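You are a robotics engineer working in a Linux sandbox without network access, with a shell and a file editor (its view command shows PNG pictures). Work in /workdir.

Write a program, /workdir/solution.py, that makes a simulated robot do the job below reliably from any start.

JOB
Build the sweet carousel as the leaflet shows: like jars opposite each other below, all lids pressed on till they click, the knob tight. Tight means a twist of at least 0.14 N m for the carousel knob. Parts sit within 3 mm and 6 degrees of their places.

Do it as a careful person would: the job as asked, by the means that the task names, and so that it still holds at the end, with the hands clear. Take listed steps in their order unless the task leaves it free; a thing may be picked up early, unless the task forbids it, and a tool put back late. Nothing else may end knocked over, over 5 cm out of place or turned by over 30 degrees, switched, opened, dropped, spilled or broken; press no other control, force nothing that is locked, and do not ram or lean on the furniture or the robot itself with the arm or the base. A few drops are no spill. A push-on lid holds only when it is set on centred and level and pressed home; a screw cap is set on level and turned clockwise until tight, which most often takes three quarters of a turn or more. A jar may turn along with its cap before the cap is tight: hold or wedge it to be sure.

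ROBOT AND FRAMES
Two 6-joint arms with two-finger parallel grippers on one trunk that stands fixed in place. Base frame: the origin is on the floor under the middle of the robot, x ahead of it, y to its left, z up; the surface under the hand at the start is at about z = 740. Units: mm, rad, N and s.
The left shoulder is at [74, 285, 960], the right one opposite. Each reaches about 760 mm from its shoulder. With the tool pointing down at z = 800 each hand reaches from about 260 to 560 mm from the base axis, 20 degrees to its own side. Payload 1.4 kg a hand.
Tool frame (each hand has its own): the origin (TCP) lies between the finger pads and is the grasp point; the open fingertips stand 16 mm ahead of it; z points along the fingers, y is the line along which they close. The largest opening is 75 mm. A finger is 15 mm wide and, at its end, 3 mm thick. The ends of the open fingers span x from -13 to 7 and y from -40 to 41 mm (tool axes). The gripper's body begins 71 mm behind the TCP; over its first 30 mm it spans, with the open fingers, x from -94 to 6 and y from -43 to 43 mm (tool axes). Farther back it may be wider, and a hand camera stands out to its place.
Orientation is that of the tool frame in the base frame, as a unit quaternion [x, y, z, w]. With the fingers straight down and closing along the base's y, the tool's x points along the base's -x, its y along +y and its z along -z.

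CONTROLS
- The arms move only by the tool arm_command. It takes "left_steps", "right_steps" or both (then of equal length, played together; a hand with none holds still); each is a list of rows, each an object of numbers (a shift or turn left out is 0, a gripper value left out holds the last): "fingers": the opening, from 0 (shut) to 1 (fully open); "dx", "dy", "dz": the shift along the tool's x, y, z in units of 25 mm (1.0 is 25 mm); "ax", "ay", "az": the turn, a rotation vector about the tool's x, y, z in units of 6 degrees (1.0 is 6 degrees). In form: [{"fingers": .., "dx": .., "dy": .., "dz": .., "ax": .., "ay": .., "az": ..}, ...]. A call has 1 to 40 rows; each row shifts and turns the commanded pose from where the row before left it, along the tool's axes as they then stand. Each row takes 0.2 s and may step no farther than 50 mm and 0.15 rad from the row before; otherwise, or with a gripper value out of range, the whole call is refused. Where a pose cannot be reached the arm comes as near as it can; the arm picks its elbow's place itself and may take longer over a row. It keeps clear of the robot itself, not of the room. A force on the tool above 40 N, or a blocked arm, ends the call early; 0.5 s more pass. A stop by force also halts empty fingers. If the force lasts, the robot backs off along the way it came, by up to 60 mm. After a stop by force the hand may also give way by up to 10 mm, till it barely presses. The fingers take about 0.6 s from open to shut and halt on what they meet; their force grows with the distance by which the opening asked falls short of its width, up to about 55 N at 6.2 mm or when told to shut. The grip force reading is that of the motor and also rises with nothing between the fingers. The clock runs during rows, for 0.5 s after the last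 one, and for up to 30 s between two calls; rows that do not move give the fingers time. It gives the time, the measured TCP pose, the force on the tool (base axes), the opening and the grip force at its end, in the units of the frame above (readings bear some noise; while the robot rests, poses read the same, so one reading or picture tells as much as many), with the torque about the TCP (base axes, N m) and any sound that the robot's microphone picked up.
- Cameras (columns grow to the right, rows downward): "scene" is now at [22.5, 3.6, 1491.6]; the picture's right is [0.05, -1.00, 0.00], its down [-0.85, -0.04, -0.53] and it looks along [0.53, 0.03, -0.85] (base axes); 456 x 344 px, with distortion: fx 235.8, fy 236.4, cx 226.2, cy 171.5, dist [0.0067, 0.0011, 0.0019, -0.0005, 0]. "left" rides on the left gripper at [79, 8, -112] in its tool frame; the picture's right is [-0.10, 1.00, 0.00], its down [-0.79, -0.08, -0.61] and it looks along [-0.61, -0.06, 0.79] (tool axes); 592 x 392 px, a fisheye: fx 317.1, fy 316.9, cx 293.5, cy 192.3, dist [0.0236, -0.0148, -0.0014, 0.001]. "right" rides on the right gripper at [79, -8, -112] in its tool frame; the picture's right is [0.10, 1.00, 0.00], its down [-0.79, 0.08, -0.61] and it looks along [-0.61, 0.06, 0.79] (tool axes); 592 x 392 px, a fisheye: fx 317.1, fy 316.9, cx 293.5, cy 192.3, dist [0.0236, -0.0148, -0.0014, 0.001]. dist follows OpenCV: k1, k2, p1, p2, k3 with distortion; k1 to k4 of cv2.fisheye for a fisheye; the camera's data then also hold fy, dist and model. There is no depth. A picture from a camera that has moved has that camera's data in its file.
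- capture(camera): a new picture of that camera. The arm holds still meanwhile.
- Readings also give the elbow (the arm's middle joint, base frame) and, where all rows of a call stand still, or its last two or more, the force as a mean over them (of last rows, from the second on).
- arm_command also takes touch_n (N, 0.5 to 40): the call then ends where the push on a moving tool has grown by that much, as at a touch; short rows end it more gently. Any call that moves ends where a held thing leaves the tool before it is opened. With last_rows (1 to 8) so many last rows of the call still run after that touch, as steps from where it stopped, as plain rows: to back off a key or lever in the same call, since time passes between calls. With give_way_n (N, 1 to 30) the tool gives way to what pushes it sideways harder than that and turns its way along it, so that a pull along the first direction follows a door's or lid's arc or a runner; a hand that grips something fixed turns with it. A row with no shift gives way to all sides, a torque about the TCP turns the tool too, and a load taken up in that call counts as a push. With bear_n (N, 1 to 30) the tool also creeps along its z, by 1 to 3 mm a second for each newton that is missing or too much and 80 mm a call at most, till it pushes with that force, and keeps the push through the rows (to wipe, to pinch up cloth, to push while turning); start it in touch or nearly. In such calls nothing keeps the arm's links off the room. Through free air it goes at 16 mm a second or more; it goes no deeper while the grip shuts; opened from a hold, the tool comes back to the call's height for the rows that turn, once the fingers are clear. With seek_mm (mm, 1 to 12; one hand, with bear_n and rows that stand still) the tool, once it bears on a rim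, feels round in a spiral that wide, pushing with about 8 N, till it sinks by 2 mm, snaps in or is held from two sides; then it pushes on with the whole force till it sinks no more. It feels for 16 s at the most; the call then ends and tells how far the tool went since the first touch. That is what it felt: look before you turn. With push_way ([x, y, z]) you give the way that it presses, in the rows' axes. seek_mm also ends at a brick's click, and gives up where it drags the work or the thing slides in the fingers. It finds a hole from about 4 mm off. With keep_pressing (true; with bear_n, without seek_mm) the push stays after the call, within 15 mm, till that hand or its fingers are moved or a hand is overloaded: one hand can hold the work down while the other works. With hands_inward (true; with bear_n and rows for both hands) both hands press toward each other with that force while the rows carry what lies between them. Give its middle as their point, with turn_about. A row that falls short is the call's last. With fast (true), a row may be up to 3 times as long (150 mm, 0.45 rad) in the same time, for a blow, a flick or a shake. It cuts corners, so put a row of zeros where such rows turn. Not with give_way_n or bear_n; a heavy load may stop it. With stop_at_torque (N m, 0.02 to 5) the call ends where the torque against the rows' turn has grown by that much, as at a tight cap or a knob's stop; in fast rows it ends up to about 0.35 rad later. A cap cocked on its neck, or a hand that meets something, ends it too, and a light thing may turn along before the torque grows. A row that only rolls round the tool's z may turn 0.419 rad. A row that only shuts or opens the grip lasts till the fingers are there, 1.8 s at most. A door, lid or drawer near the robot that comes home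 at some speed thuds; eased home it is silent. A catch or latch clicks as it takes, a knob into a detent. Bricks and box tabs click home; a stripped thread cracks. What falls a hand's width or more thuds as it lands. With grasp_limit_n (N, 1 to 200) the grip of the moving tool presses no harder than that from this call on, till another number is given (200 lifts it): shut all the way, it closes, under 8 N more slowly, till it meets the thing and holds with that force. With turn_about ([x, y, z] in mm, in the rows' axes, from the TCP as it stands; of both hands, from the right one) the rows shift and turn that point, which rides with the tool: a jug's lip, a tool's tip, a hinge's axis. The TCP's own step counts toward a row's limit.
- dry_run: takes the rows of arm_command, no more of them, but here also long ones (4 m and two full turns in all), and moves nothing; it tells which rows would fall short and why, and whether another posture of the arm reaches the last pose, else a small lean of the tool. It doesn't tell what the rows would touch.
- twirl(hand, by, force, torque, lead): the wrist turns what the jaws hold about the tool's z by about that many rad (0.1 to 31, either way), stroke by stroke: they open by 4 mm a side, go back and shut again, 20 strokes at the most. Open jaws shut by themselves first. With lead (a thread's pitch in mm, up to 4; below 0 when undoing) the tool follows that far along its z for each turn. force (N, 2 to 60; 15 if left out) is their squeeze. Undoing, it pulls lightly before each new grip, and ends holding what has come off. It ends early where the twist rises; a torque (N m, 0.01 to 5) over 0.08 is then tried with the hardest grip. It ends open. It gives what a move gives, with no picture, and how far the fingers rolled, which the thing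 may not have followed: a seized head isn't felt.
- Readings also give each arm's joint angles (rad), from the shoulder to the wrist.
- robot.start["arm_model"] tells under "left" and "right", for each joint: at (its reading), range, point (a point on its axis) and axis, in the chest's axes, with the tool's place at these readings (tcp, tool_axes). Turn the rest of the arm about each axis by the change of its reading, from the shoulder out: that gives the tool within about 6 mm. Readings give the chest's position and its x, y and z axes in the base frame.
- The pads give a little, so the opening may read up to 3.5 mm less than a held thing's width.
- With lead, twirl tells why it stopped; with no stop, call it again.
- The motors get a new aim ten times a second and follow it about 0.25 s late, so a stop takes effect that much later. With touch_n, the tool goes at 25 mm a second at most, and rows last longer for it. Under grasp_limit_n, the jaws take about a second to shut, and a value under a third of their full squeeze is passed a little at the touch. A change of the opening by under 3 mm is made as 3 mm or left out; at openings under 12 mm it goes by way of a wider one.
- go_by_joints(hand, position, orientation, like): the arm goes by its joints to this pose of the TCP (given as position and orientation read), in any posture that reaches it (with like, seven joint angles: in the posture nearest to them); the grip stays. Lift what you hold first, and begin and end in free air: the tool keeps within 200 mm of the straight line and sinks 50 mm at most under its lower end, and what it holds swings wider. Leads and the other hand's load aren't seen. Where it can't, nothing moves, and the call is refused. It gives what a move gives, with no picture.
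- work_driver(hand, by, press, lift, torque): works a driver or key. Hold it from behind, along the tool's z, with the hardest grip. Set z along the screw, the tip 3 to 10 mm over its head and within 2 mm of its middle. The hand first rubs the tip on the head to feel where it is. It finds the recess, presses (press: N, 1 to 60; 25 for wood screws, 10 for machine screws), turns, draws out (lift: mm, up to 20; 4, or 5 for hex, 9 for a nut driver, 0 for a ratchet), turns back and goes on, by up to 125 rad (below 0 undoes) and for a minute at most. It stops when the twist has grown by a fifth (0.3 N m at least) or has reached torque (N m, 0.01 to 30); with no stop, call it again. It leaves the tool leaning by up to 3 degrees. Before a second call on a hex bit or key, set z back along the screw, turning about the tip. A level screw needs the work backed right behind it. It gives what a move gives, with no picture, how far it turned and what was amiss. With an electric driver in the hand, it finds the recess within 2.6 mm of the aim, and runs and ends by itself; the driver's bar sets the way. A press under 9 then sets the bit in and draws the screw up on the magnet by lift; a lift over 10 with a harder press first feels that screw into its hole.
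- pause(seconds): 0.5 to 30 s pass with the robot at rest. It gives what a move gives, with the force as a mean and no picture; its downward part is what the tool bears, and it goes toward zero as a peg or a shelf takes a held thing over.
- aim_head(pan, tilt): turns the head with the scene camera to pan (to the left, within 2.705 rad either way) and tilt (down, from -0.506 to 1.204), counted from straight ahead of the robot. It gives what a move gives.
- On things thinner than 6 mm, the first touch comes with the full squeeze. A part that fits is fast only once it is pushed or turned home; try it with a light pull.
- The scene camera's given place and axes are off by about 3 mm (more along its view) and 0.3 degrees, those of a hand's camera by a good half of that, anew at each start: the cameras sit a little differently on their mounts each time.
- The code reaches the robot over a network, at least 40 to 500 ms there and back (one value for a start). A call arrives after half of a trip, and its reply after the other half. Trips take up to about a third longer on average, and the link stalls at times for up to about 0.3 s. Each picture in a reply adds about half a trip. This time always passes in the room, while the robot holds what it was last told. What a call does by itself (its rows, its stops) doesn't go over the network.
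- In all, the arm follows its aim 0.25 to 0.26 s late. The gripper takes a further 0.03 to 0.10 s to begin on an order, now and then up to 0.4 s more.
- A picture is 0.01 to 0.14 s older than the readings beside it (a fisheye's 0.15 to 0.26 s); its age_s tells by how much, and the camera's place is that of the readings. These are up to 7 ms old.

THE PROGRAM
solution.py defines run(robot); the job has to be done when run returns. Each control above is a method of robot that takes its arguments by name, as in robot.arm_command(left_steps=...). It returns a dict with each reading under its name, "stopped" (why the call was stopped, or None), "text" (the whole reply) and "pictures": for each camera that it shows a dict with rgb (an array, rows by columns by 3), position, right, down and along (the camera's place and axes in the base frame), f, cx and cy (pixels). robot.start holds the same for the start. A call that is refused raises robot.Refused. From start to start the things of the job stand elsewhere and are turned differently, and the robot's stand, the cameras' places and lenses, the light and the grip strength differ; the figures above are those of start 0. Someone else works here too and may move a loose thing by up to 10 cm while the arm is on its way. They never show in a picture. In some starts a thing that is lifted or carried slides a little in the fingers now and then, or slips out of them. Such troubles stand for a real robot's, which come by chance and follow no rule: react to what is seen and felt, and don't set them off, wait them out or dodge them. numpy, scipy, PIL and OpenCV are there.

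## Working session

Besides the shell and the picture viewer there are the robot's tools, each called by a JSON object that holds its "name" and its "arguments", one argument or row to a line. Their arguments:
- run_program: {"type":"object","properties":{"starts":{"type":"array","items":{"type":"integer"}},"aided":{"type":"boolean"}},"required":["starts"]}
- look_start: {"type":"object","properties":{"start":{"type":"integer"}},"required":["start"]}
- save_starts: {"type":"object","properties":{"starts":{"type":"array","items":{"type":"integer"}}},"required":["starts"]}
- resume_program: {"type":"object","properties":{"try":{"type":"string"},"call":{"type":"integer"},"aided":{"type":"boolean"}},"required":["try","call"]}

Start 0 reads:
time: 0.0
left_position: [272.3, 27.1, 987.0]
left_orientation: [0.001, 1.0, -0.002, 0.004]
left_force: [0.1, 1.0, -0.4]
left_moment: [0.03, 0.01, 0.03]
left_gripper_width: 75.0
left_gripper_force: 0.0
left_joint angles: [0.819, 0.394, 0.0, 1.321, 1.417, 1.574, 0.815]
left_elbow: [143.1, 211.1, 1203.9]
right_position: [316.7, -235.4, 965.1]
right_orientation: [-0.001, 1.0, 0.003, 0.002]
right_force: [0.2, 0.0, 0.6]
right_moment: [-0.02, -0.01, -0.02]
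right_gripper_width: 75.0
right_gripper_force: 0.1
right_joint angles: [0.209, 0.131, 0.0, 1.744, 1.26, 1.564, 0.208]
right_elbow: [113.1, -288.8, 1222.0]
chest position: [-0.0, -0.0, 960.0]
chest axes: [[1.0, 0.0, 0.0], [0.0, 1.0, 0.0], [0.0, 0.0, 1.0]]
head pan, tilt: [0.051, 1.016]
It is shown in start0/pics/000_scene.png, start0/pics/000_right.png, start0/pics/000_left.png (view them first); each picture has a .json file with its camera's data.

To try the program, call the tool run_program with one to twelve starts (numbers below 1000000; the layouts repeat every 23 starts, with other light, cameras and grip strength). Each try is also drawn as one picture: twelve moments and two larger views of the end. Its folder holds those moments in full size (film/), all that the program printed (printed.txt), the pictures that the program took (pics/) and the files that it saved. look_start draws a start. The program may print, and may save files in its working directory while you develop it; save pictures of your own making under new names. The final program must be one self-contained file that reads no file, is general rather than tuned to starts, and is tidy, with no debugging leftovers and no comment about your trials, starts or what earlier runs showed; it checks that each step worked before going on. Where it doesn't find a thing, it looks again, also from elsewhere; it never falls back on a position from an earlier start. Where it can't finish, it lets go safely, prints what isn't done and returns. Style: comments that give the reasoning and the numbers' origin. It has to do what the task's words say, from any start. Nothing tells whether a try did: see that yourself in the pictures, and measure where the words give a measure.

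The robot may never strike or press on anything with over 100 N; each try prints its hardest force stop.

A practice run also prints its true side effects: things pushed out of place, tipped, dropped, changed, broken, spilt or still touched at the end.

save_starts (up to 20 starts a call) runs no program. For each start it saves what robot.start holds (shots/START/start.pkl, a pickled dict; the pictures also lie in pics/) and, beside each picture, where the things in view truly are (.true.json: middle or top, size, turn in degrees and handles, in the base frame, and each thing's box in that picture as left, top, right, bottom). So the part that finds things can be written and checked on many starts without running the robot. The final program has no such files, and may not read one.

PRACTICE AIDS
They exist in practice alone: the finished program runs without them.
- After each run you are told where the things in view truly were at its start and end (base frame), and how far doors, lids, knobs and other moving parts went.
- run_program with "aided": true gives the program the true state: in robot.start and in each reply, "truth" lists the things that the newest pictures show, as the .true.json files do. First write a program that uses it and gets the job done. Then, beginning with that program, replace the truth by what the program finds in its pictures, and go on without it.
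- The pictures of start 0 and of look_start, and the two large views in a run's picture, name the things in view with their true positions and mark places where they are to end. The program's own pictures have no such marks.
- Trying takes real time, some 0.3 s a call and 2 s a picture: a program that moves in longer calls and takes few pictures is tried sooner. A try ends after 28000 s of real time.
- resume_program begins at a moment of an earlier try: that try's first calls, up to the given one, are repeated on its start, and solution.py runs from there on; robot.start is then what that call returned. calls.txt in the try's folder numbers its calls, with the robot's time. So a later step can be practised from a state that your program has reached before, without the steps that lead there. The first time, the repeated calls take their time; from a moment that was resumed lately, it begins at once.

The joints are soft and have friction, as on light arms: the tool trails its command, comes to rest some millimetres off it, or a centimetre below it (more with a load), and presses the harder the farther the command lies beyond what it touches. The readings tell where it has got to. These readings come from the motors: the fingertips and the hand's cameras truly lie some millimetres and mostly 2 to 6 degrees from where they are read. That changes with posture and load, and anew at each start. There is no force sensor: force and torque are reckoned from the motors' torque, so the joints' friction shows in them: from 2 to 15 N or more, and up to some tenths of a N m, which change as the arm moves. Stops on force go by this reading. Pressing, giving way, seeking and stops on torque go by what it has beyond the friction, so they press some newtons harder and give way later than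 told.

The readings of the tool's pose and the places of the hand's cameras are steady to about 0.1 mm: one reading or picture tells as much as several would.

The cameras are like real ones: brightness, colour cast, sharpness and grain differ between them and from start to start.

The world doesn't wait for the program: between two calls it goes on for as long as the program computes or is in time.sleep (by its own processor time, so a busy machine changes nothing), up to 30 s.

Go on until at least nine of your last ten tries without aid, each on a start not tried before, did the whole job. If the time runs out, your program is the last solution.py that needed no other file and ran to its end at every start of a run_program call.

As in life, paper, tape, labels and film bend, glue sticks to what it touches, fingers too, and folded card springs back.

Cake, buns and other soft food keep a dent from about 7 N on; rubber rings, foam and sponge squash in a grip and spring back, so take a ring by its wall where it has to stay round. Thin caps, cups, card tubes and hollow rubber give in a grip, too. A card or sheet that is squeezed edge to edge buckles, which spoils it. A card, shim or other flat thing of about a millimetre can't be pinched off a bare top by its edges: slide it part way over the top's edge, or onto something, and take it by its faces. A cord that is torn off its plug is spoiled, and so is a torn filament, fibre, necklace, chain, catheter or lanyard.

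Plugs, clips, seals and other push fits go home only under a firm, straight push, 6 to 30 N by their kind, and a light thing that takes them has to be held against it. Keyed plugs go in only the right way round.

```bash
cd /workdir; ls -laR . | head -50; cat start0/pics/*.json; nproc; free -g; python3 -c "import cv2, numpy, scipy, sys; print(cv2.__version__, numpy.__version__, scipy.__version__, sys.version)"; pip list 2>/dev/null
```

```text
.:
total 16
drwxr-xr-x  4 agent agent 4096 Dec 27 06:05 .
drwxr-xr-x 22 root  root  4096 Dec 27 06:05 ..
drwxr-xr-x  2 agent agent 4096 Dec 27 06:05 pics
drwxr-xr-x  3 agent agent 4096 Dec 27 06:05 start0

./pics:
total 8
drwxr-xr-x 2 agent agent 4096 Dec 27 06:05 .
drwxr-xr-x 4 agent agent 4096 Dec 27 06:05 ..

./start0:
total 12
drwxr-xr-x 3 agent agent 4096 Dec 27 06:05 .
drwxr-xr-x 4 agent agent 4096 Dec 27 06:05 ..
drwxr-xr-x 2 agent agent 4096 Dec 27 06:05 pics

./start0/pics:
total 964
drwxr-xr-x 2 agent agent   4096 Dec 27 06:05 .
drwxr-xr-x 3 agent agent   4096 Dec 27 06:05 ..
-rw-r--r-- 1 agent agent    272 Jan  1  1970 000_left.json
-rw-r--r-- 1 agent agent 375820 Jan  1  1970 000_left.png
-rw-r--r-- 1 agent agent    268 Jan  1  1970 000_right.json
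-rw-r--r-- 1 agent agent 343920 Jan  1  1970 000_right.png
-rw-r--r-- 1 agent agent    269 Jan  1  1970 000_scene.json
-rw-r--r-- 1 agent agent 242259 Jan  1  1970 000_scene.png
{"position": [191.9, 36.7, 1099.1], "right": [0.0984, 0.9952, -0.0033], "down": [0.7814, -0.0752, 0.6195], "along": [0.6162, -0.0636, -0.785], "f": 317.1, "cx": 293.5, "cy": 192.3, "fy": 316.9, "dist": [0.0236, -0.0148, -0.0014, 0.001], "model": "fisheye", "age_s": 0.191}{"position": [237.4, -243.8, 1077.7], "right": [-0.1, 0.995, 0.0064], "down": [0.784, 0.0749, 0.6162], "along": [0.6127, 0.0666, -0.7875], "f": 317.1, "cx": 293.5, "cy": 192.3, "fy": 316.9, "dist": [0.0236, -0.0148, -0.0014, 0.001], "model": "fisheye", "age_s": 0.205}{"position": [22.5, 3.6, 1491.6], "right": [0.0512, -0.9987, 0.0], "down": [-0.849, -0.0436, -0.5266], "along": [0.5259, 0.027, -0.8501], "f": 235.8, "cx": 226.2, "cy": 171.5, "fy": 236.4, "dist": [0.0067, 0.0011, 0.0019, -0.0005, 0], "model": "radial", "age_s": 0.129}2
               total        used        free      shared  buff/cache   available
Mem:               3           0           3           0           0           3
Swap:              0           0           0
4.12.0 2.3.5 1.16.1 3.13.15 (main, Aug  5 2026, 12:25:43) [GCC 15.3.0]
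```

View /workdir/start0/pics/000_scene.png

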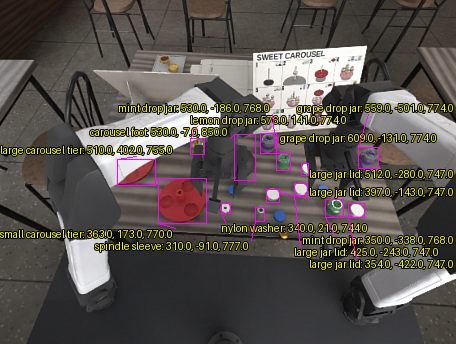

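View /workdir/start0/pics/000_right.png

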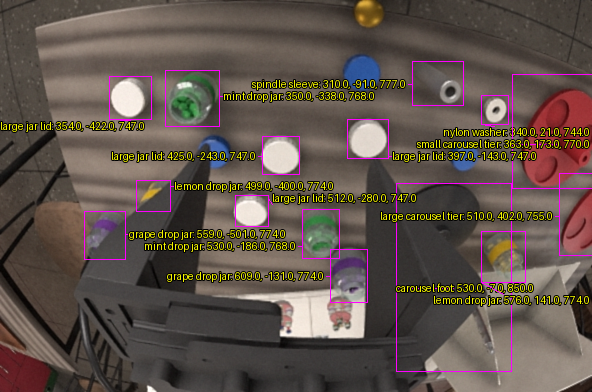

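View /workdir/start0/pics/000_left.png

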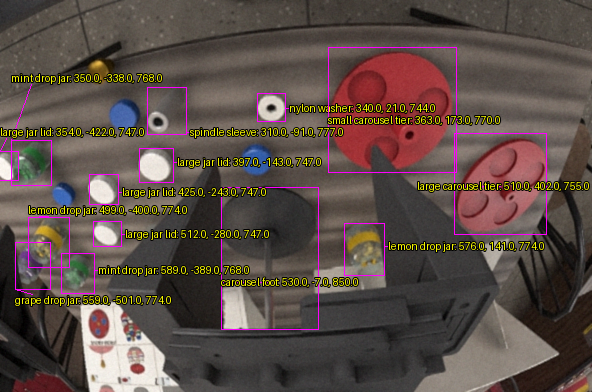

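{"name": "save_starts", "arguments": {
  "starts": [0,1,2,3,4,5,6,7]
}}

```text
shots/0: start.pkl, pics/000_scene.true.json, pics/000_right.true.json, pics/000_left.true.json
shots/1: start.pkl, pics/000_scene.true.json, pics/000_right.true.json, pics/000_left.true.json
shots/2: start.pkl, pics/000_scene.true.json, pics/000_right.true.json, pics/000_left.true.json
shots/3: start.pkl, pics/000_scene.true.json, pics/000_right.true.json, pics/000_left.true.json
shots/4: start.pkl, pics/000_scene.true.json, pics/000_right.true.json, pics/000_left.true.json
shots/5: start.pkl, pics/000_scene.true.json, pics/000_right.true.json, pics/000_left.true.json
shots/6: start.pkl, pics/000_scene.true.json, pics/000_right.true.json, pics/000_left.true.json
shots/7: start.pkl, pics/000_scene.true.json, pics/000_right.true.json, pics/000_left.true.json
```

{"name": "look_start", "arguments": {
  "start": 1
}}

```text
time: 0.0
left_position: [266.5, 64.9, 965.0]
left_orientation: [0.0, 1.0, -0.001, 0.003]
left_force: [0.0, 0.2, 0.1]
left_moment: [-0.01, 0.01, -0.01]
left_gripper_width: 74.9
left_gripper_force: 0.1
left_joint angles: [0.756, 0.269, 0.0, 1.578, 1.29, 1.574, 0.756]
left_elbow: [124.9, 237.9, 1214.9]
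right_position: [306.6, -247.4, 1031.0]
right_orientation: [0.0, 1.0, 0.003, 0.0]
right_force: [0.7, 0.1, 0.1]
right_moment: [0.01, -0.01, -0.01]
right_gripper_width: 74.9
right_gripper_force: 0.1
right_joint angles: [0.175, 0.105, 0.0, 1.511, 1.524, 1.564, 0.176]
right_elbow: [107.1, -292.1, 1222.9]
chest position: [0.0, 0.0, 960.0]
chest axes: [[1.0, 0.0, 0.0], [0.0, 1.0, 0.0], [0.0, 0.0, 1.0]]
head pan, tilt: [0.04, 1.073]
pictures: runs/002_start1/pics/000_scene.png, runs/002_start1/pics/000_right.png, runs/002_start1/pics/000_left.png
```

```bash
cd /workdir; ls -R shots/0; for f in shots/0/pics/*.true.json; do echo $f; cat $f; echo; done; python3 -c "
import pickle
s=pickle.load(open('shots/0/start.pkl','rb'))
for k,v in s.items():
    if k=='pictures':
        for c,p in v.items(): print(c,{a:(b if a!='rgb' else b.shape) for a,b in p.items()})
    else: print(k,repr(v))
"
```

```text
shots/0:
pics
start.pkl

shots/0/pics:
000_left.json
000_left.png
000_left.true.json
000_right.json
000_right.png
000_right.true.json
000_scene.json
000_scene.png
000_scene.true.json
shots/0/pics/000_left.true.json
{"time_s": 0.0, "things": [{"name": "carousel foot", "centre": [530.0, -7.0, 850.0], "size": [150.0, 150.0, 221.0], "yaw": -87.0, "tilt": 0, "foot_top_z": [740.0, 961.0], "box": [221, 187, 318, 329]}, {"name": "nylon washer", "centre": [340.0, 21.0, 744.0], "size": [32.0, 30.0, 8.0], "yaw": 62.0, "tilt": 0, "foot_top_z": [740.0, 748.0], "box": [257, 93, 285, 121]}, {"name": "large carousel tier", "centre": [510.0, 402.0, 755.0], "size": [196.0, 196.0, 30.0], "yaw": -21.0, "tilt": 0, "foot_top_z": [740.0, 770.0], "box": [454, 133, 546, 234]}, {"name": "lemon drop jar", "centre": [576.0, 141.0, 774.0], "size": [54.0, 54.0, 69.0], "yaw": -69.0, "tilt": 0, "foot_top_z": [740.0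, 809.0], "box": [344, 223, 384, 275]}, {"name": "grape drop jar", "centre": [609.0, -131.0, 774.0], "size": [54.0, 54.0, 69.0], "yaw": -95.0, "tilt": 0, "foot_top_z": [740.0, 809.0]}, {"name": "lemon drop jar", "centre": [499.0, -400.0, 774.0], "size": [54.0, 54.0, 69.0], "yaw": -90.0, "tilt": 0, "foot_top_z": [740.0, 809.0], "box": [28, 217, 69, 267]}, {"name": "grape drop jar", "centre": [559.0, -501.0, 774.0], "size": [54.0, 54.0, 69.0], "yaw": 8.0, "tilt": 0, "foot_top_z": [740.0, 809.0], "box": [15, 242, 50, 289]}, {"name": "small carousel tier", "centre": [363.0, 173.0, 770.0], "size": [164.0, 164.0, 60.0], "yaw": -90.0, "tilt": 0, "foot_top_z": [740.0, 800.0], "box": [328, 47, 456, 172]}, {"name": "mint drop jar", "centre": [589.0, -389.0, 768.0], "size": [46.0, 46.0, 57.0], "yaw": -18.0, "tilt": 0, "foot_top_z": [740.0, 797.0], "box": [61, 253, 94, 293]}, {"name": "mint drop jar", "centre": [530.0, -186.0, 768.0], "size": [46.0, 46.0, 57.0], "yaw": 95.0, "tilt": 0, "foot_top_z": [740.0, 797.0]}, {"name": "mint drop jar", "centre": [350.0, -338.0, 768.0], "size": [46.0, 46.0, 57.0], "yaw": 18.0, "tilt": 0, "foot_top_z": [740.0, 797.0], "box": [11, 140, 51, 185]}, {"name": "spindle sleeve", "centre": [310.0, -91.0, 777.0], "size": [22.0, 21.0, 75.0], "yaw": 125.0, "tilt": 0, "foot_top_z": [740.0, 815.0], "box": [147, 87, 186, 134]}, {"name": "large jar lid", "centre": [397.0, -143.0, 747.0], "size": [44.0, 44.0, 15.0], "yaw": -179.0, "tilt": 0, "foot_top_z": [740.0, 755.0], "box": [139, 148, 173, 182]}, {"name": "large jar lid", "centre": [512.0, -280.0, 747.0], "size": [44.0, 44.0, 15.0], "yaw": -71.0, "tilt": 0, "foot_top_z": [740.0, 755.0], "box": [93, 221, 121, 246]}, {"name": "large jar lid", "centre": [425.0, -243.0, 747.0], "size": [44.0, 44.0, 15.0], "yaw":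 22.0, "tilt": 0, "foot_top_z": [740.0, 755.0], "box": [89, 174, 118, 204]}, {"name": "large jar lid", "centre": [354.0, -422.0, 747.0], "size": [44.0, 44.0, 15.0], "yaw": 66.0, "tilt": 0, "foot_top_z": [740.0, 755.0], "box": [-6, 151, 18, 180]}]}
shots/0/pics/000_right.true.json
{"time_s": 0.0, "things": [{"name": "carousel foot", "centre": [530.0, -7.0, 850.0], "size": [150.0, 150.0, 221.0], "yaw": -87.0, "tilt": 0, "foot_top_z": [740.0, 961.0], "box": [396, 183, 511, 371]}, {"name": "nylon washer", "centre": [340.0, 21.0, 744.0], "size": [32.0, 30.0, 8.0], "yaw": 62.0, "tilt": 0, "foot_top_z": [740.0, 748.0], "box": [481, 95, 508, 124]}, {"name": "large carousel tier", "centre": [510.0, 402.0, 755.0], "size": [196.0, 196.0, 30.0], "yaw": -21.0, "tilt": 0, "foot_top_z": [740.0, 770.0], "box": [559, 173, 625, 255]}, {"name": "lemon drop jar", "centre": [576.0, 141.0, 774.0], "size": [54.0, 54.0, 69.0], "yaw": -69.0, "tilt": 0, "foot_top_z": [740.0, 809.0], "box": [481, 231, 525, 282]}, {"name": "grape drop jar", "centre": [609.0, -131.0, 774.0], "size": [54.0, 54.0, 69.0], "yaw": -95.0, "tilt": 0, "foot_top_z": [740.0, 809.0], "box": [330, 249, 367, 302]}, {"name": "lemon drop jar", "centre": [499.0, -400.0, 774.0], "size": [54.0, 54.0, 69.0], "yaw": -90.0, "tilt": 0, "foot_top_z": [740.0, 809.0], "box": [136, 180, 170, 211]}, {"name": "grape drop jar", "centre": [559.0, -501.0, 774.0], "size": [54.0, 54.0, 69.0], "yaw": 8.0, "tilt": 0, "foot_top_z": [740.0, 809.0], "box": [84, 211, 125, 259]}, {"name": "small carousel tier", "centre": [363.0, 173.0, 770.0], "size": [164.0, 164.0, 60.0], "yaw": -90.0, "tilt": 0, "foot_top_z": [740.0, 800.0], "box": [512, 74, 602, 188]}, {"name": "mint drop jar", "centre": [589.0, -389.0, 768.0], "size": [46.0, 46.0, 57.0], "yaw": -18.0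, "tilt": 0, "foot_top_z": [740.0, 797.0]}, {"name": "mint drop jar", "centre": [530.0, -186.0, 768.0], "size": [46.0, 46.0, 57.0], "yaw": 95.0, "tilt": 0, "foot_top_z": [740.0, 797.0], "box": [302, 209, 339, 258]}, {"name": "mint drop jar", "centre": [350.0, -338.0, 768.0], "size": [46.0, 46.0, 57.0], "yaw": 18.0, "tilt": 0, "foot_top_z": [740.0, 797.0], "box": [165, 70, 219, 126]}, {"name": "spindle sleeve", "centre": [310.0, -91.0, 777.0], "size": [22.0, 21.0, 75.0], "yaw": 125.0, "tilt": 0, "foot_top_z": [740.0, 815.0], "box": [412, 61, 463, 105]}, {"name": "large jar lid", "centre": [397.0, -143.0, 747.0], "size": [44.0, 44.0, 15.0], "yaw": -179.0, "tilt": 0, "foot_top_z": [740.0, 755.0], "box": [347, 119, 388, 158]}, {"name": "large jar lid", "centre": [512.0, -280.0, 747.0], "size": [44.0, 44.0, 15.0], "yaw": -71.0, "tilt": 0, "foot_top_z": [740.0, 755.0], "box": [235, 195, 268, 226]}, {"name": "large jar lid", "centre": [425.0, -243.0, 747.0], "size": [44.0, 44.0, 15.0], "yaw": 22.0, "tilt": 0, "foot_top_z": [740.0, 755.0], "box": [262, 136, 299, 174]}, {"name": "large jar lid", "centre": [354.0, -422.0, 747.0], "size": [44.0, 44.0, 15.0], "yaw": 66.0, "tilt": 0, "foot_top_z": [740.0, 755.0], "box": [109, 76, 151, 119]}]}
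shots/0/pics/000_scene.true.json
{"time_s": 0.0, "things": [{"name": "carousel foot", "centre": [530.0, -7.0, 850.0], "size": [150.0, 150.0, 221.0], "yaw": -87.0, "tilt": 0, "foot_top_z": [740.0, 961.0], "box": [234, 134, 255, 180]}, {"name": "nylon washer", "centre": [340.0, 21.0, 744.0], "size": [32.0, 30.0, 8.0], "yaw": 62.0, "tilt": 0, "foot_top_z": [740.0, 748.0], "box": [221, 203, 230, 213]}, {"name": "large carousel tier", "centre": [510.0, 402.0, 755.0], "size": [196.0, 196.0, 30.0], "yaw": -21.0, "tilt": 0, "foot_top_z": [740.0, 770.0], "box": [117, 159, 155, 185]}, {"name": "lemon drop jar", "centre": [576.0, 141.0, 774.0], "size": [54.0, 54.0, 69.0], "yaw": -69.0, "tilt": 0, "foot_top_z": [740.0, 809.0], "box": [190, 138, 204, 154]}, {"name": "grape drop jar", "centre": [609.0, -131.0, 774.0], "size": [54.0, 54.0, 69.0], "yaw": -95.0, "tilt": 0, "foot_top_z": [740.0, 809.0], "box": [260, 133, 276, 153]}, {"name": "lemon drop jar", "centre": [499.0, -400.0, 774.0], "size": [54.0, 54.0, 69.0], "yaw": -90.0, "tilt": 0, "foot_top_z": [740.0, 809.0]}, {"name": "grape drop jar", "centre": [559.0, -501.0, 774.0], "size": [54.0, 54.0, 69.0], "yaw": 8.0, "tilt": 0, "foot_top_z": [740.0, 809.0], "box": [358, 147, 378, 168]}, {"name": "small carousel tier", "centre": [363.0, 173.0, 770.0], "size": [164.0, 164.0, 60.0], "yaw": -90.0, "tilt": 0, "foot_top_z": [740.0, 800.0], "box": [158, 178, 206, 223]}, {"name": "mint drop jar", "centre": [589.0, -389.0, 768.0], "size": [46.0, 46.0, 57.0], "yaw": -18.0, "tilt": 0, "foot_top_z": [740.0, 797.0]}, {"name": "mint drop jar", "centre": [530.0, -186.0, 768.0], "size": [46.0, 46.0, 57.0], "yaw": 95.0, "tilt": 0, "foot_top_z": [740.0, 797.0], "box": [276, 153, 290, 170]}, {"name": "mint drop jar", "centre": [350.0, -338.0, 768.0],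 "size": [46.0, 46.0, 57.0], "yaw": 18.0, "tilt": 0, "foot_top_z": [740.0, 797.0], "box": [325, 199, 343, 217]}, {"name": "spindle sleeve", "centre": [310.0, -91.0, 777.0], "size": [22.0, 21.0, 75.0], "yaw": 125.0, "tilt": 0, "foot_top_z": [740.0, 815.0], "box": [255, 207, 264, 221]}, {"name": "large jar lid", "centre": [397.0, -143.0, 747.0], "size": [44.0, 44.0, 15.0], "yaw": -179.0, "tilt": 0, "foot_top_z": [740.0, 755.0], "box": [266, 189, 279, 202]}, {"name": "large jar lid", "centre": [512.0, -280.0, 747.0], "size": [44.0, 44.0, 15.0], "yaw": -71.0, "tilt": 0, "foot_top_z": [740.0, 755.0], "box": [301, 163, 308, 175]}, {"name": "large jar lid", "centre": [425.0, -243.0, 747.0], "size": [44.0, 44.0, 15.0], "yaw": 22.0, "tilt": 0, "foot_top_z": [740.0, 755.0], "box": [294, 183, 307, 195]}, {"name": "large jar lid", "centre": [354.0, -422.0, 747.0], "size": [44.0, 44.0, 15.0], "yaw": 66.0, "tilt": 0, "foot_top_z": [740.0, 755.0], "box": [348, 203, 364, 217]}]}
stopped None
text 'time: 0.0\nleft_position: [272.3, 27.1, 987.0]\nleft_orientation: [0.001, 1.0, -0.002, 0.004]\nleft_force: [0.1, 1.0, -0.4]\nleft_moment: [0.03, 0.01, 0.03]\nleft_gripper_width: 75.0\nleft_gripper_force: 0.0\nleft_joint angles: [0.819, 0.394, 0.0, 1.321, 1.417, 1.574, 0.815]\nleft_elbow: [143.1, 211.1, 1203.9]\nright_position: [316.7, -235.4, 965.1]\nright_orientation: [-0.001, 1.0, 0.003, 0.002]\nright_force: [0.2, 0.0, 0.6]\nright_moment: [-0.02, -0.01, -0.02]\nright_gripper_width: 75.0\nright_gripper_force: 0.1\nright_joint angles: [0.209, 0.131, 0.0, 1.744, 1.26, 1.564, 0.208]\nright_elbow: [113.1, -288.8, 1222.0]\nchest position: [-0.0, -0.0, 960.0]\nchest axes: [[1.0, 0.0, 0.0], [0.0, 1.0, 0.0], [0.0, 0.0, 1.0]]\nhead pan, tilt: [0.051, 1.016]'
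time 0.0
left_position [272.3, 27.1, 987.0]
left_orientation [0.001, 1.0, -0.002, 0.004]
left_force [0.1, 1.0, -0.4]
left_moment [0.03, 0.01, 0.03]
left_gripper_width 75.0
left_gripper_force 0.0
left_joint angles [0.819, 0.394, 0.0, 1.321, 1.417, 1.574, 0.815]
left_elbow [143.1, 211.1, 1203.9]
right_position [316.7, -235.4, 965.1]
right_orientation [-0.001, 1.0, 0.003, 0.002]
right_force [0.2, 0.0, 0.6]
right_moment [-0.02, -0.01, -0.02]
right_gripper_width 75.0
right_gripper_force 0.1
right_joint angles [0.209, 0.131, 0.0, 1.744, 1.26, 1.564, 0.208]
right_elbow [113.1, -288.8, 1222.0]
chest position [-0.0, -0.0, 960.0]
chest axes [[1.0, 0.0, 0.0], [0.0, 1.0, 0.0], [0.0, 0.0, 1.0]]
head pan, tilt [0.051, 1.016]
scene {'position': array([  22.5,    3.6, 1491.6]), 'right': array([ 0.0512, -0.9987,  0.    ]), 'down': array([-0.849 , -0.0436, -0.5266]), 'along': array([ 0.5259,  0.027 , -0.8501]), 'f': 235.8, 'cx': 226.2, 'cy': 171.5, 'fy': 236.4, 'dist': array([ 0.0067,  0.0011,  0.0019, -0.0005,  0.    ]), 'model': 'radial', 'age_s': 0.129, 'rgb': (344, 456, 3)}
right {'position': array([ 237.4, -243.8, 1077.7]), 'right': array([-0.1   ,  0.995 ,  0.0064]), 'down': array([0.784 , 0.0749, 0.6162]), 'along': array([ 0.6127,  0.0666, -0.7875]), 'f': 317.1, 'cx': 293.5, 'cy': 192.3, 'fy': 316.9, 'dist': array([ 0.0236, -0.0148, -0.0014,  0.001 ]), 'model': 'fisheye', 'age_s': 0.205, 'rgb': (392, 592, 3)}
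left {'position': array([ 191.9,   36.7, 1099.1]), 'right': array([ 0.0984,  0.9952, -0.0033]), 'down': array([ 0.7814, -0.0752,  0.6195]), 'along': array([ 0.6162, -0.0636, -0.785 ]), 'f': 317.1, 'cx': 293.5, 'cy': 192.3, 'fy': 316.9, 'dist': array([ 0.0236, -0.0148, -0.0014,  0.001 ]), 'model': 'fisheye', 'age_s': 0.191, 'rgb': (392, 592, 3)}
arm_model {'left': {'at': [0.81838, 0.39444, 0.0, 1.32156, 1.41738, 1.57464, 0.81577], 'range': [[-2.58309, 3.01942], [-1.53589, 2.05949], [0.0, 0.0], [0.03491, 3.05433], [-1.53589, 1.53589], [0.03491, 3.10669], [-2.05949, 2.05949]], 'point': [[60.0, 300.0, -40.9], [73.7, 285.4, 0.0], [73.7, 285.4, 0.0], [143.0, 211.3, 243.7], [314.6, 28.0, 267.6], [342.0, -1.2, 194.0], [315.3, 27.5, 158.3]], 'axis': [[0.0, 0.0, -1.0], [0.73, 0.6834, 0.0], [0.0, 0.0, 0.0], [0.73, 0.6834, 0.0], [0.73, 0.6834, 0.0], [0.6834, -0.73, 0.0082], [-0.0084, 0.0034, 1.0]], 'slides': [False, False, False, False, False, False, False], 'tcp': [272.4, 27.1, 27.0], 'tool_axes': [[-1.0, 0.0025, -0.0084], [0.0026, 1.0, -0.0034], [0.0084, -0.0034, -1.0]]}, 'right': {'at': [0.20857, 0.13073, 0.0, 1.74428, 1.26083, 1.56399, 0.20752], 'range': [[-2.58309, 3.01942], [-1.53589, 2.05949], [0.0, 0.0], [0.03491, 3.05433], [-1.53589, 1.53589], [0.03491, 3.10669], [-2.05949, 2.05949]], 'point': [[60.0, -300.0, -40.9], [79.6, -295.8, 0.0], [79.6, -295.8, 0.0], [113.2, -288.7, 261.7], [359.5, -236.6, 245.6], [398.5, -228.3, 171.8], [360.0, -236.2, 136.3]], 'axis': [[0.0, 0.0, 1.0], [-0.2071, 0.9783, 0.0], [0.0, 0.0, 0.0], [-0.2071, 0.9783, 0.0], [-0.2071, 0.9783, 0.0], [-0.9783, -0.2071, -0.0057], [0.0041, 0.0078, -1.0]], 'slides': [False, False, False, False, False, False, False], 'tcp': [316.6, -235.3, 5.1], 'tool_axes': [[-1.0, -0.001, -0.0041], [-0.0011, 1.0, 0.0078], [0.0041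, 0.0078, -1.0]]}}
```

```bash
cd /workdir; mkdir -p v; cat > up.py <<'E'
import sys, cv2
# up.py in out scale [x0 y0 x1 y1]
im=cv2.imread(sys.argv[1]); s=float(sys.argv[3])
if len(sys.argv)>4:
    x0,y0,x1,y1=map(int,sys.argv[4:8]); im=im[y0:y1,x0:x1]
cv2.imwrite(sys.argv[2],cv2.resize(im,None,fx=s,fy=s,interpolation=cv2.INTER_CUBIC))
E
python3 up.py shots/0/pics/000_scene.png v/a.png 3; python3 up.py shots/0/pics/000_scene.png v/b.png 9 245 40 375 130;  python3 up.py shots/0/pics/000_left.png v/c.png 2.5
```

```text
(no output)
```

View /workdir/v/a.png

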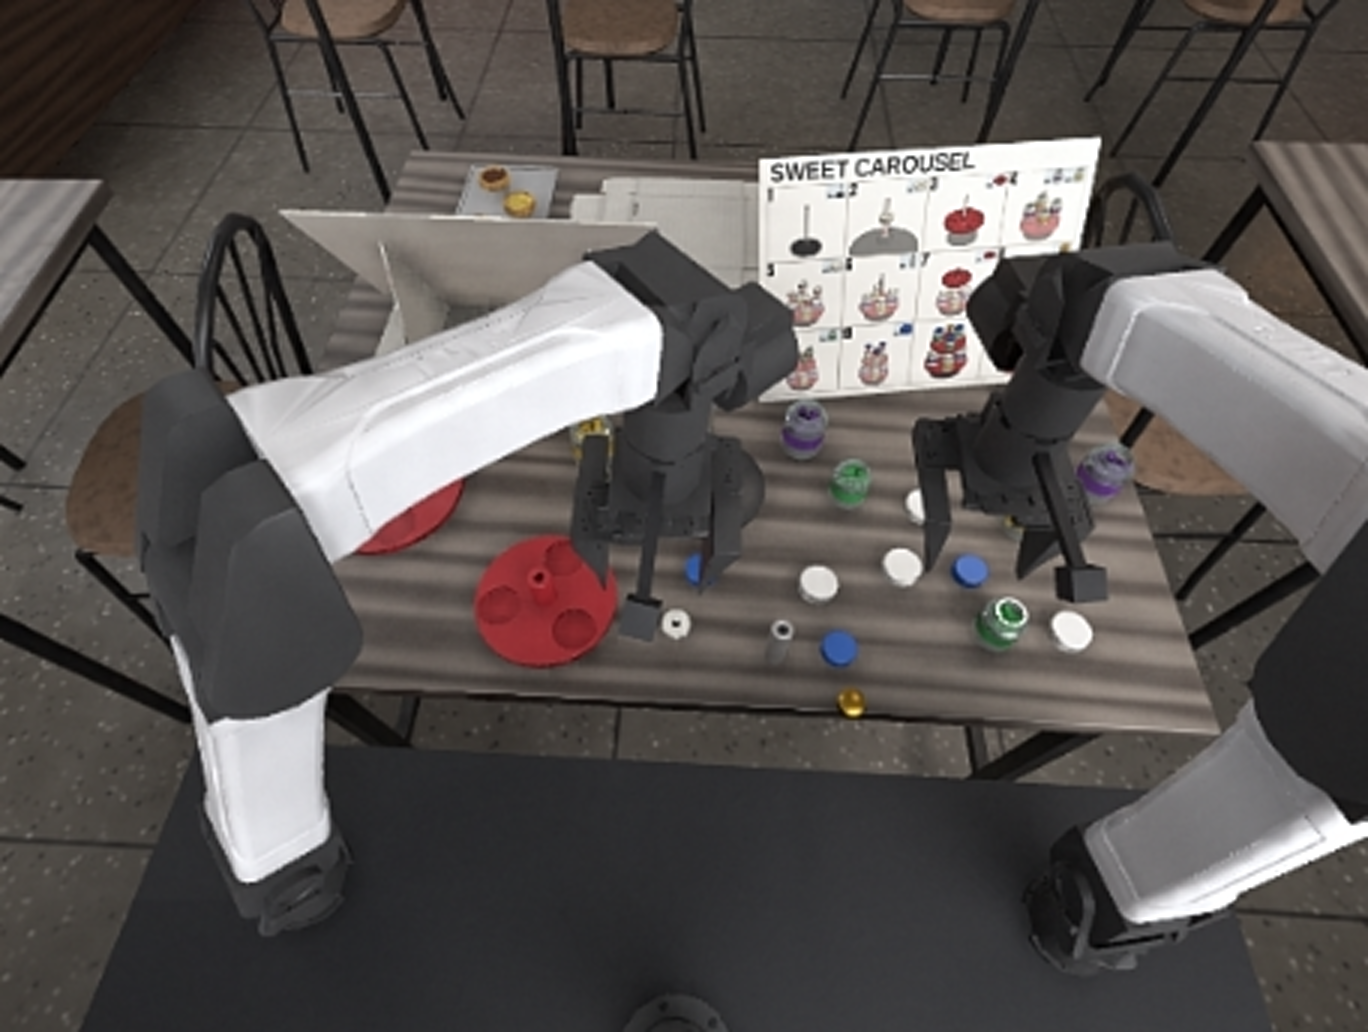

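View /workdir/v/b.png

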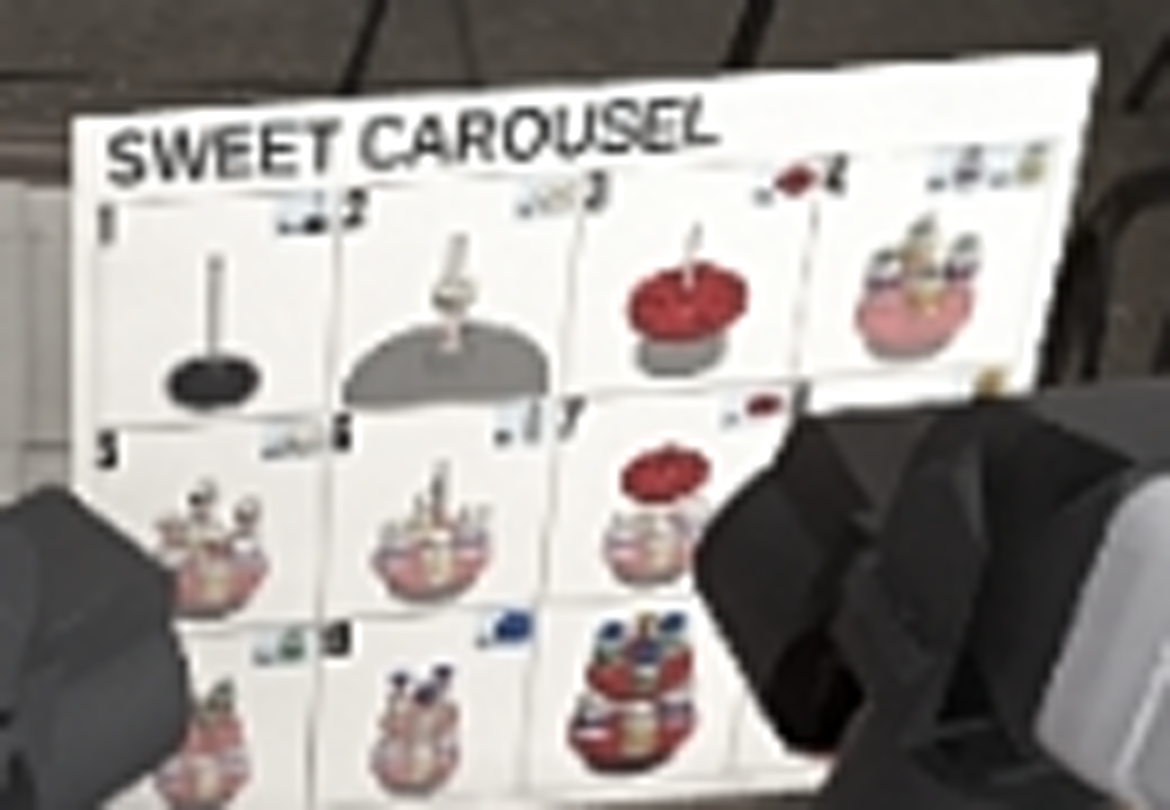

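View /workdir/v/c.png

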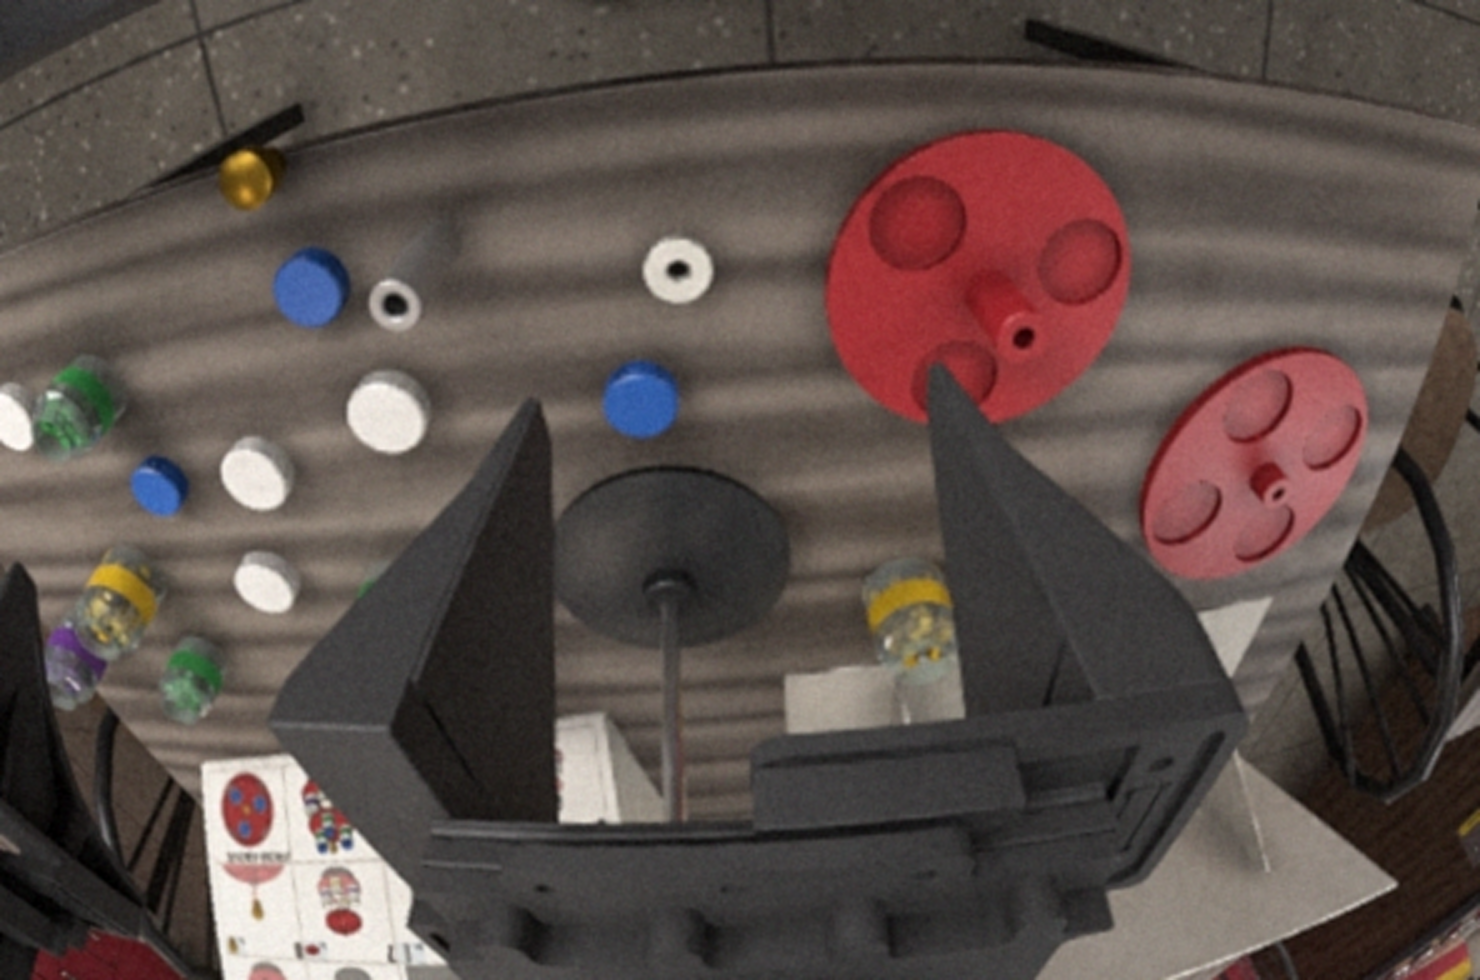

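```bash
cd /workdir; cat > mont.py <<'E'
import sys, cv2, numpy as np
# mont.py out cols scale files...
out=sys.argv[1]; cols=int(sys.argv[2]); s=float(sys.argv[3])
ims=[]
for f in sys.argv[4:]:
    im=cv2.imread(f); im=cv2.resize(im,None,fx=s,fy=s,interpolation=cv2.INTER_CUBIC if s>1 else cv2.INTER_AREA)
    cv2.putText(im,f[-34:],(3,12),0,0.4,(0,255,255),1); ims.append(im)
h=max(i.shape[0] for i in ims); w=max(i.shape[1] for i in ims)
rows=(len(ims)+cols-1)//cols
M=np.zeros((rows*h,cols*w,3),np.uint8)
for k,i in enumerate(ims): M[k//cols*h:k//cols*h+i.shape[0],k%cols*w:k%cols*w+i.shape[1]]=i
cv2.imwrite(out,M)
E
python3 mont.py v/a.png 3 1.4 shots/[1-6]/pics/000_scene.png
```

```text
(no output)
```

View /workdir/v/a.png

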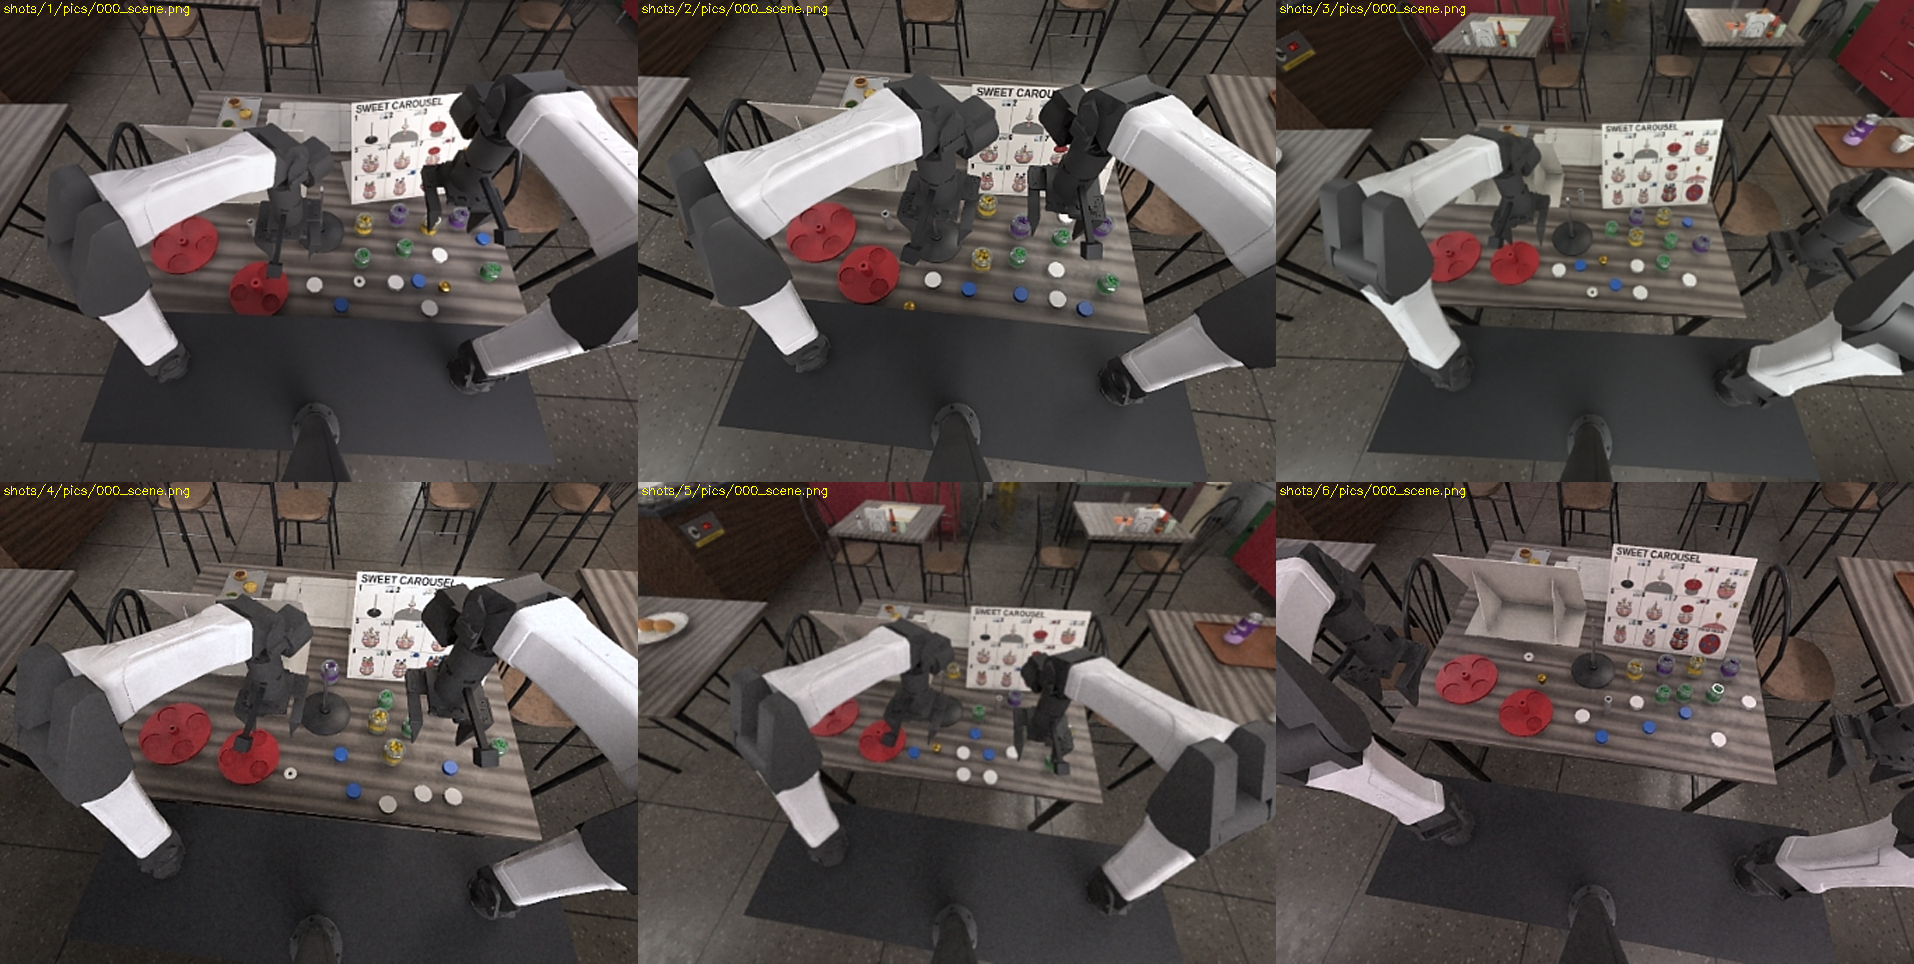

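{"name": "save_starts", "arguments": {
  "starts": [8,9,10,11,12,13,14,15,16,17,18,19,20,21,22]
}}

```text
shots/8: start.pkl, pics/000_scene.true.json, pics/000_right.true.json, pics/000_left.true.json
shots/9: start.pkl, pics/000_scene.true.json, pics/000_right.true.json, pics/000_left.true.json
shots/10: start.pkl, pics/000_scene.true.json, pics/000_right.true.json, pics/000_left.true.json
shots/11: start.pkl, pics/000_scene.true.json, pics/000_right.true.json, pics/000_left.true.json
shots/12: start.pkl, pics/000_scene.true.json, pics/000_right.true.json, pics/000_left.true.json
shots/13: start.pkl, pics/000_scene.true.json, pics/000_right.true.json, pics/000_left.true.json
shots/14: start.pkl, pics/000_scene.true.json, pics/000_right.true.json, pics/000_left.true.json
shots/15: start.pkl, pics/000_scene.true.json, pics/000_right.true.json, pics/000_left.true.json
shots/16: start.pkl, pics/000_scene.true.json, pics/000_right.true.json, pics/000_left.true.json
shots/17: start.pkl, pics/000_scene.true.json, pics/000_right.true.json, pics/000_left.true.json
shots/18: start.pkl, pics/000_scene.true.json, pics/000_right.true.json, pics/000_left.true.json
shots/19: start.pkl, pics/000_scene.true.json, pics/000_right.true.json, pics/000_left.true.json
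shots/20: start.pkl, pics/000_scene.true.json, pics/000_right.true.json, pics/000_left.true.json
shots/21: start.pkl, pics/000_scene.true.json, pics/000_right.true.json, pics/000_left.true.json
shots/22: start.pkl, pics/000_scene.true.json, pics/000_right.true.json, pics/000_left.true.json
```

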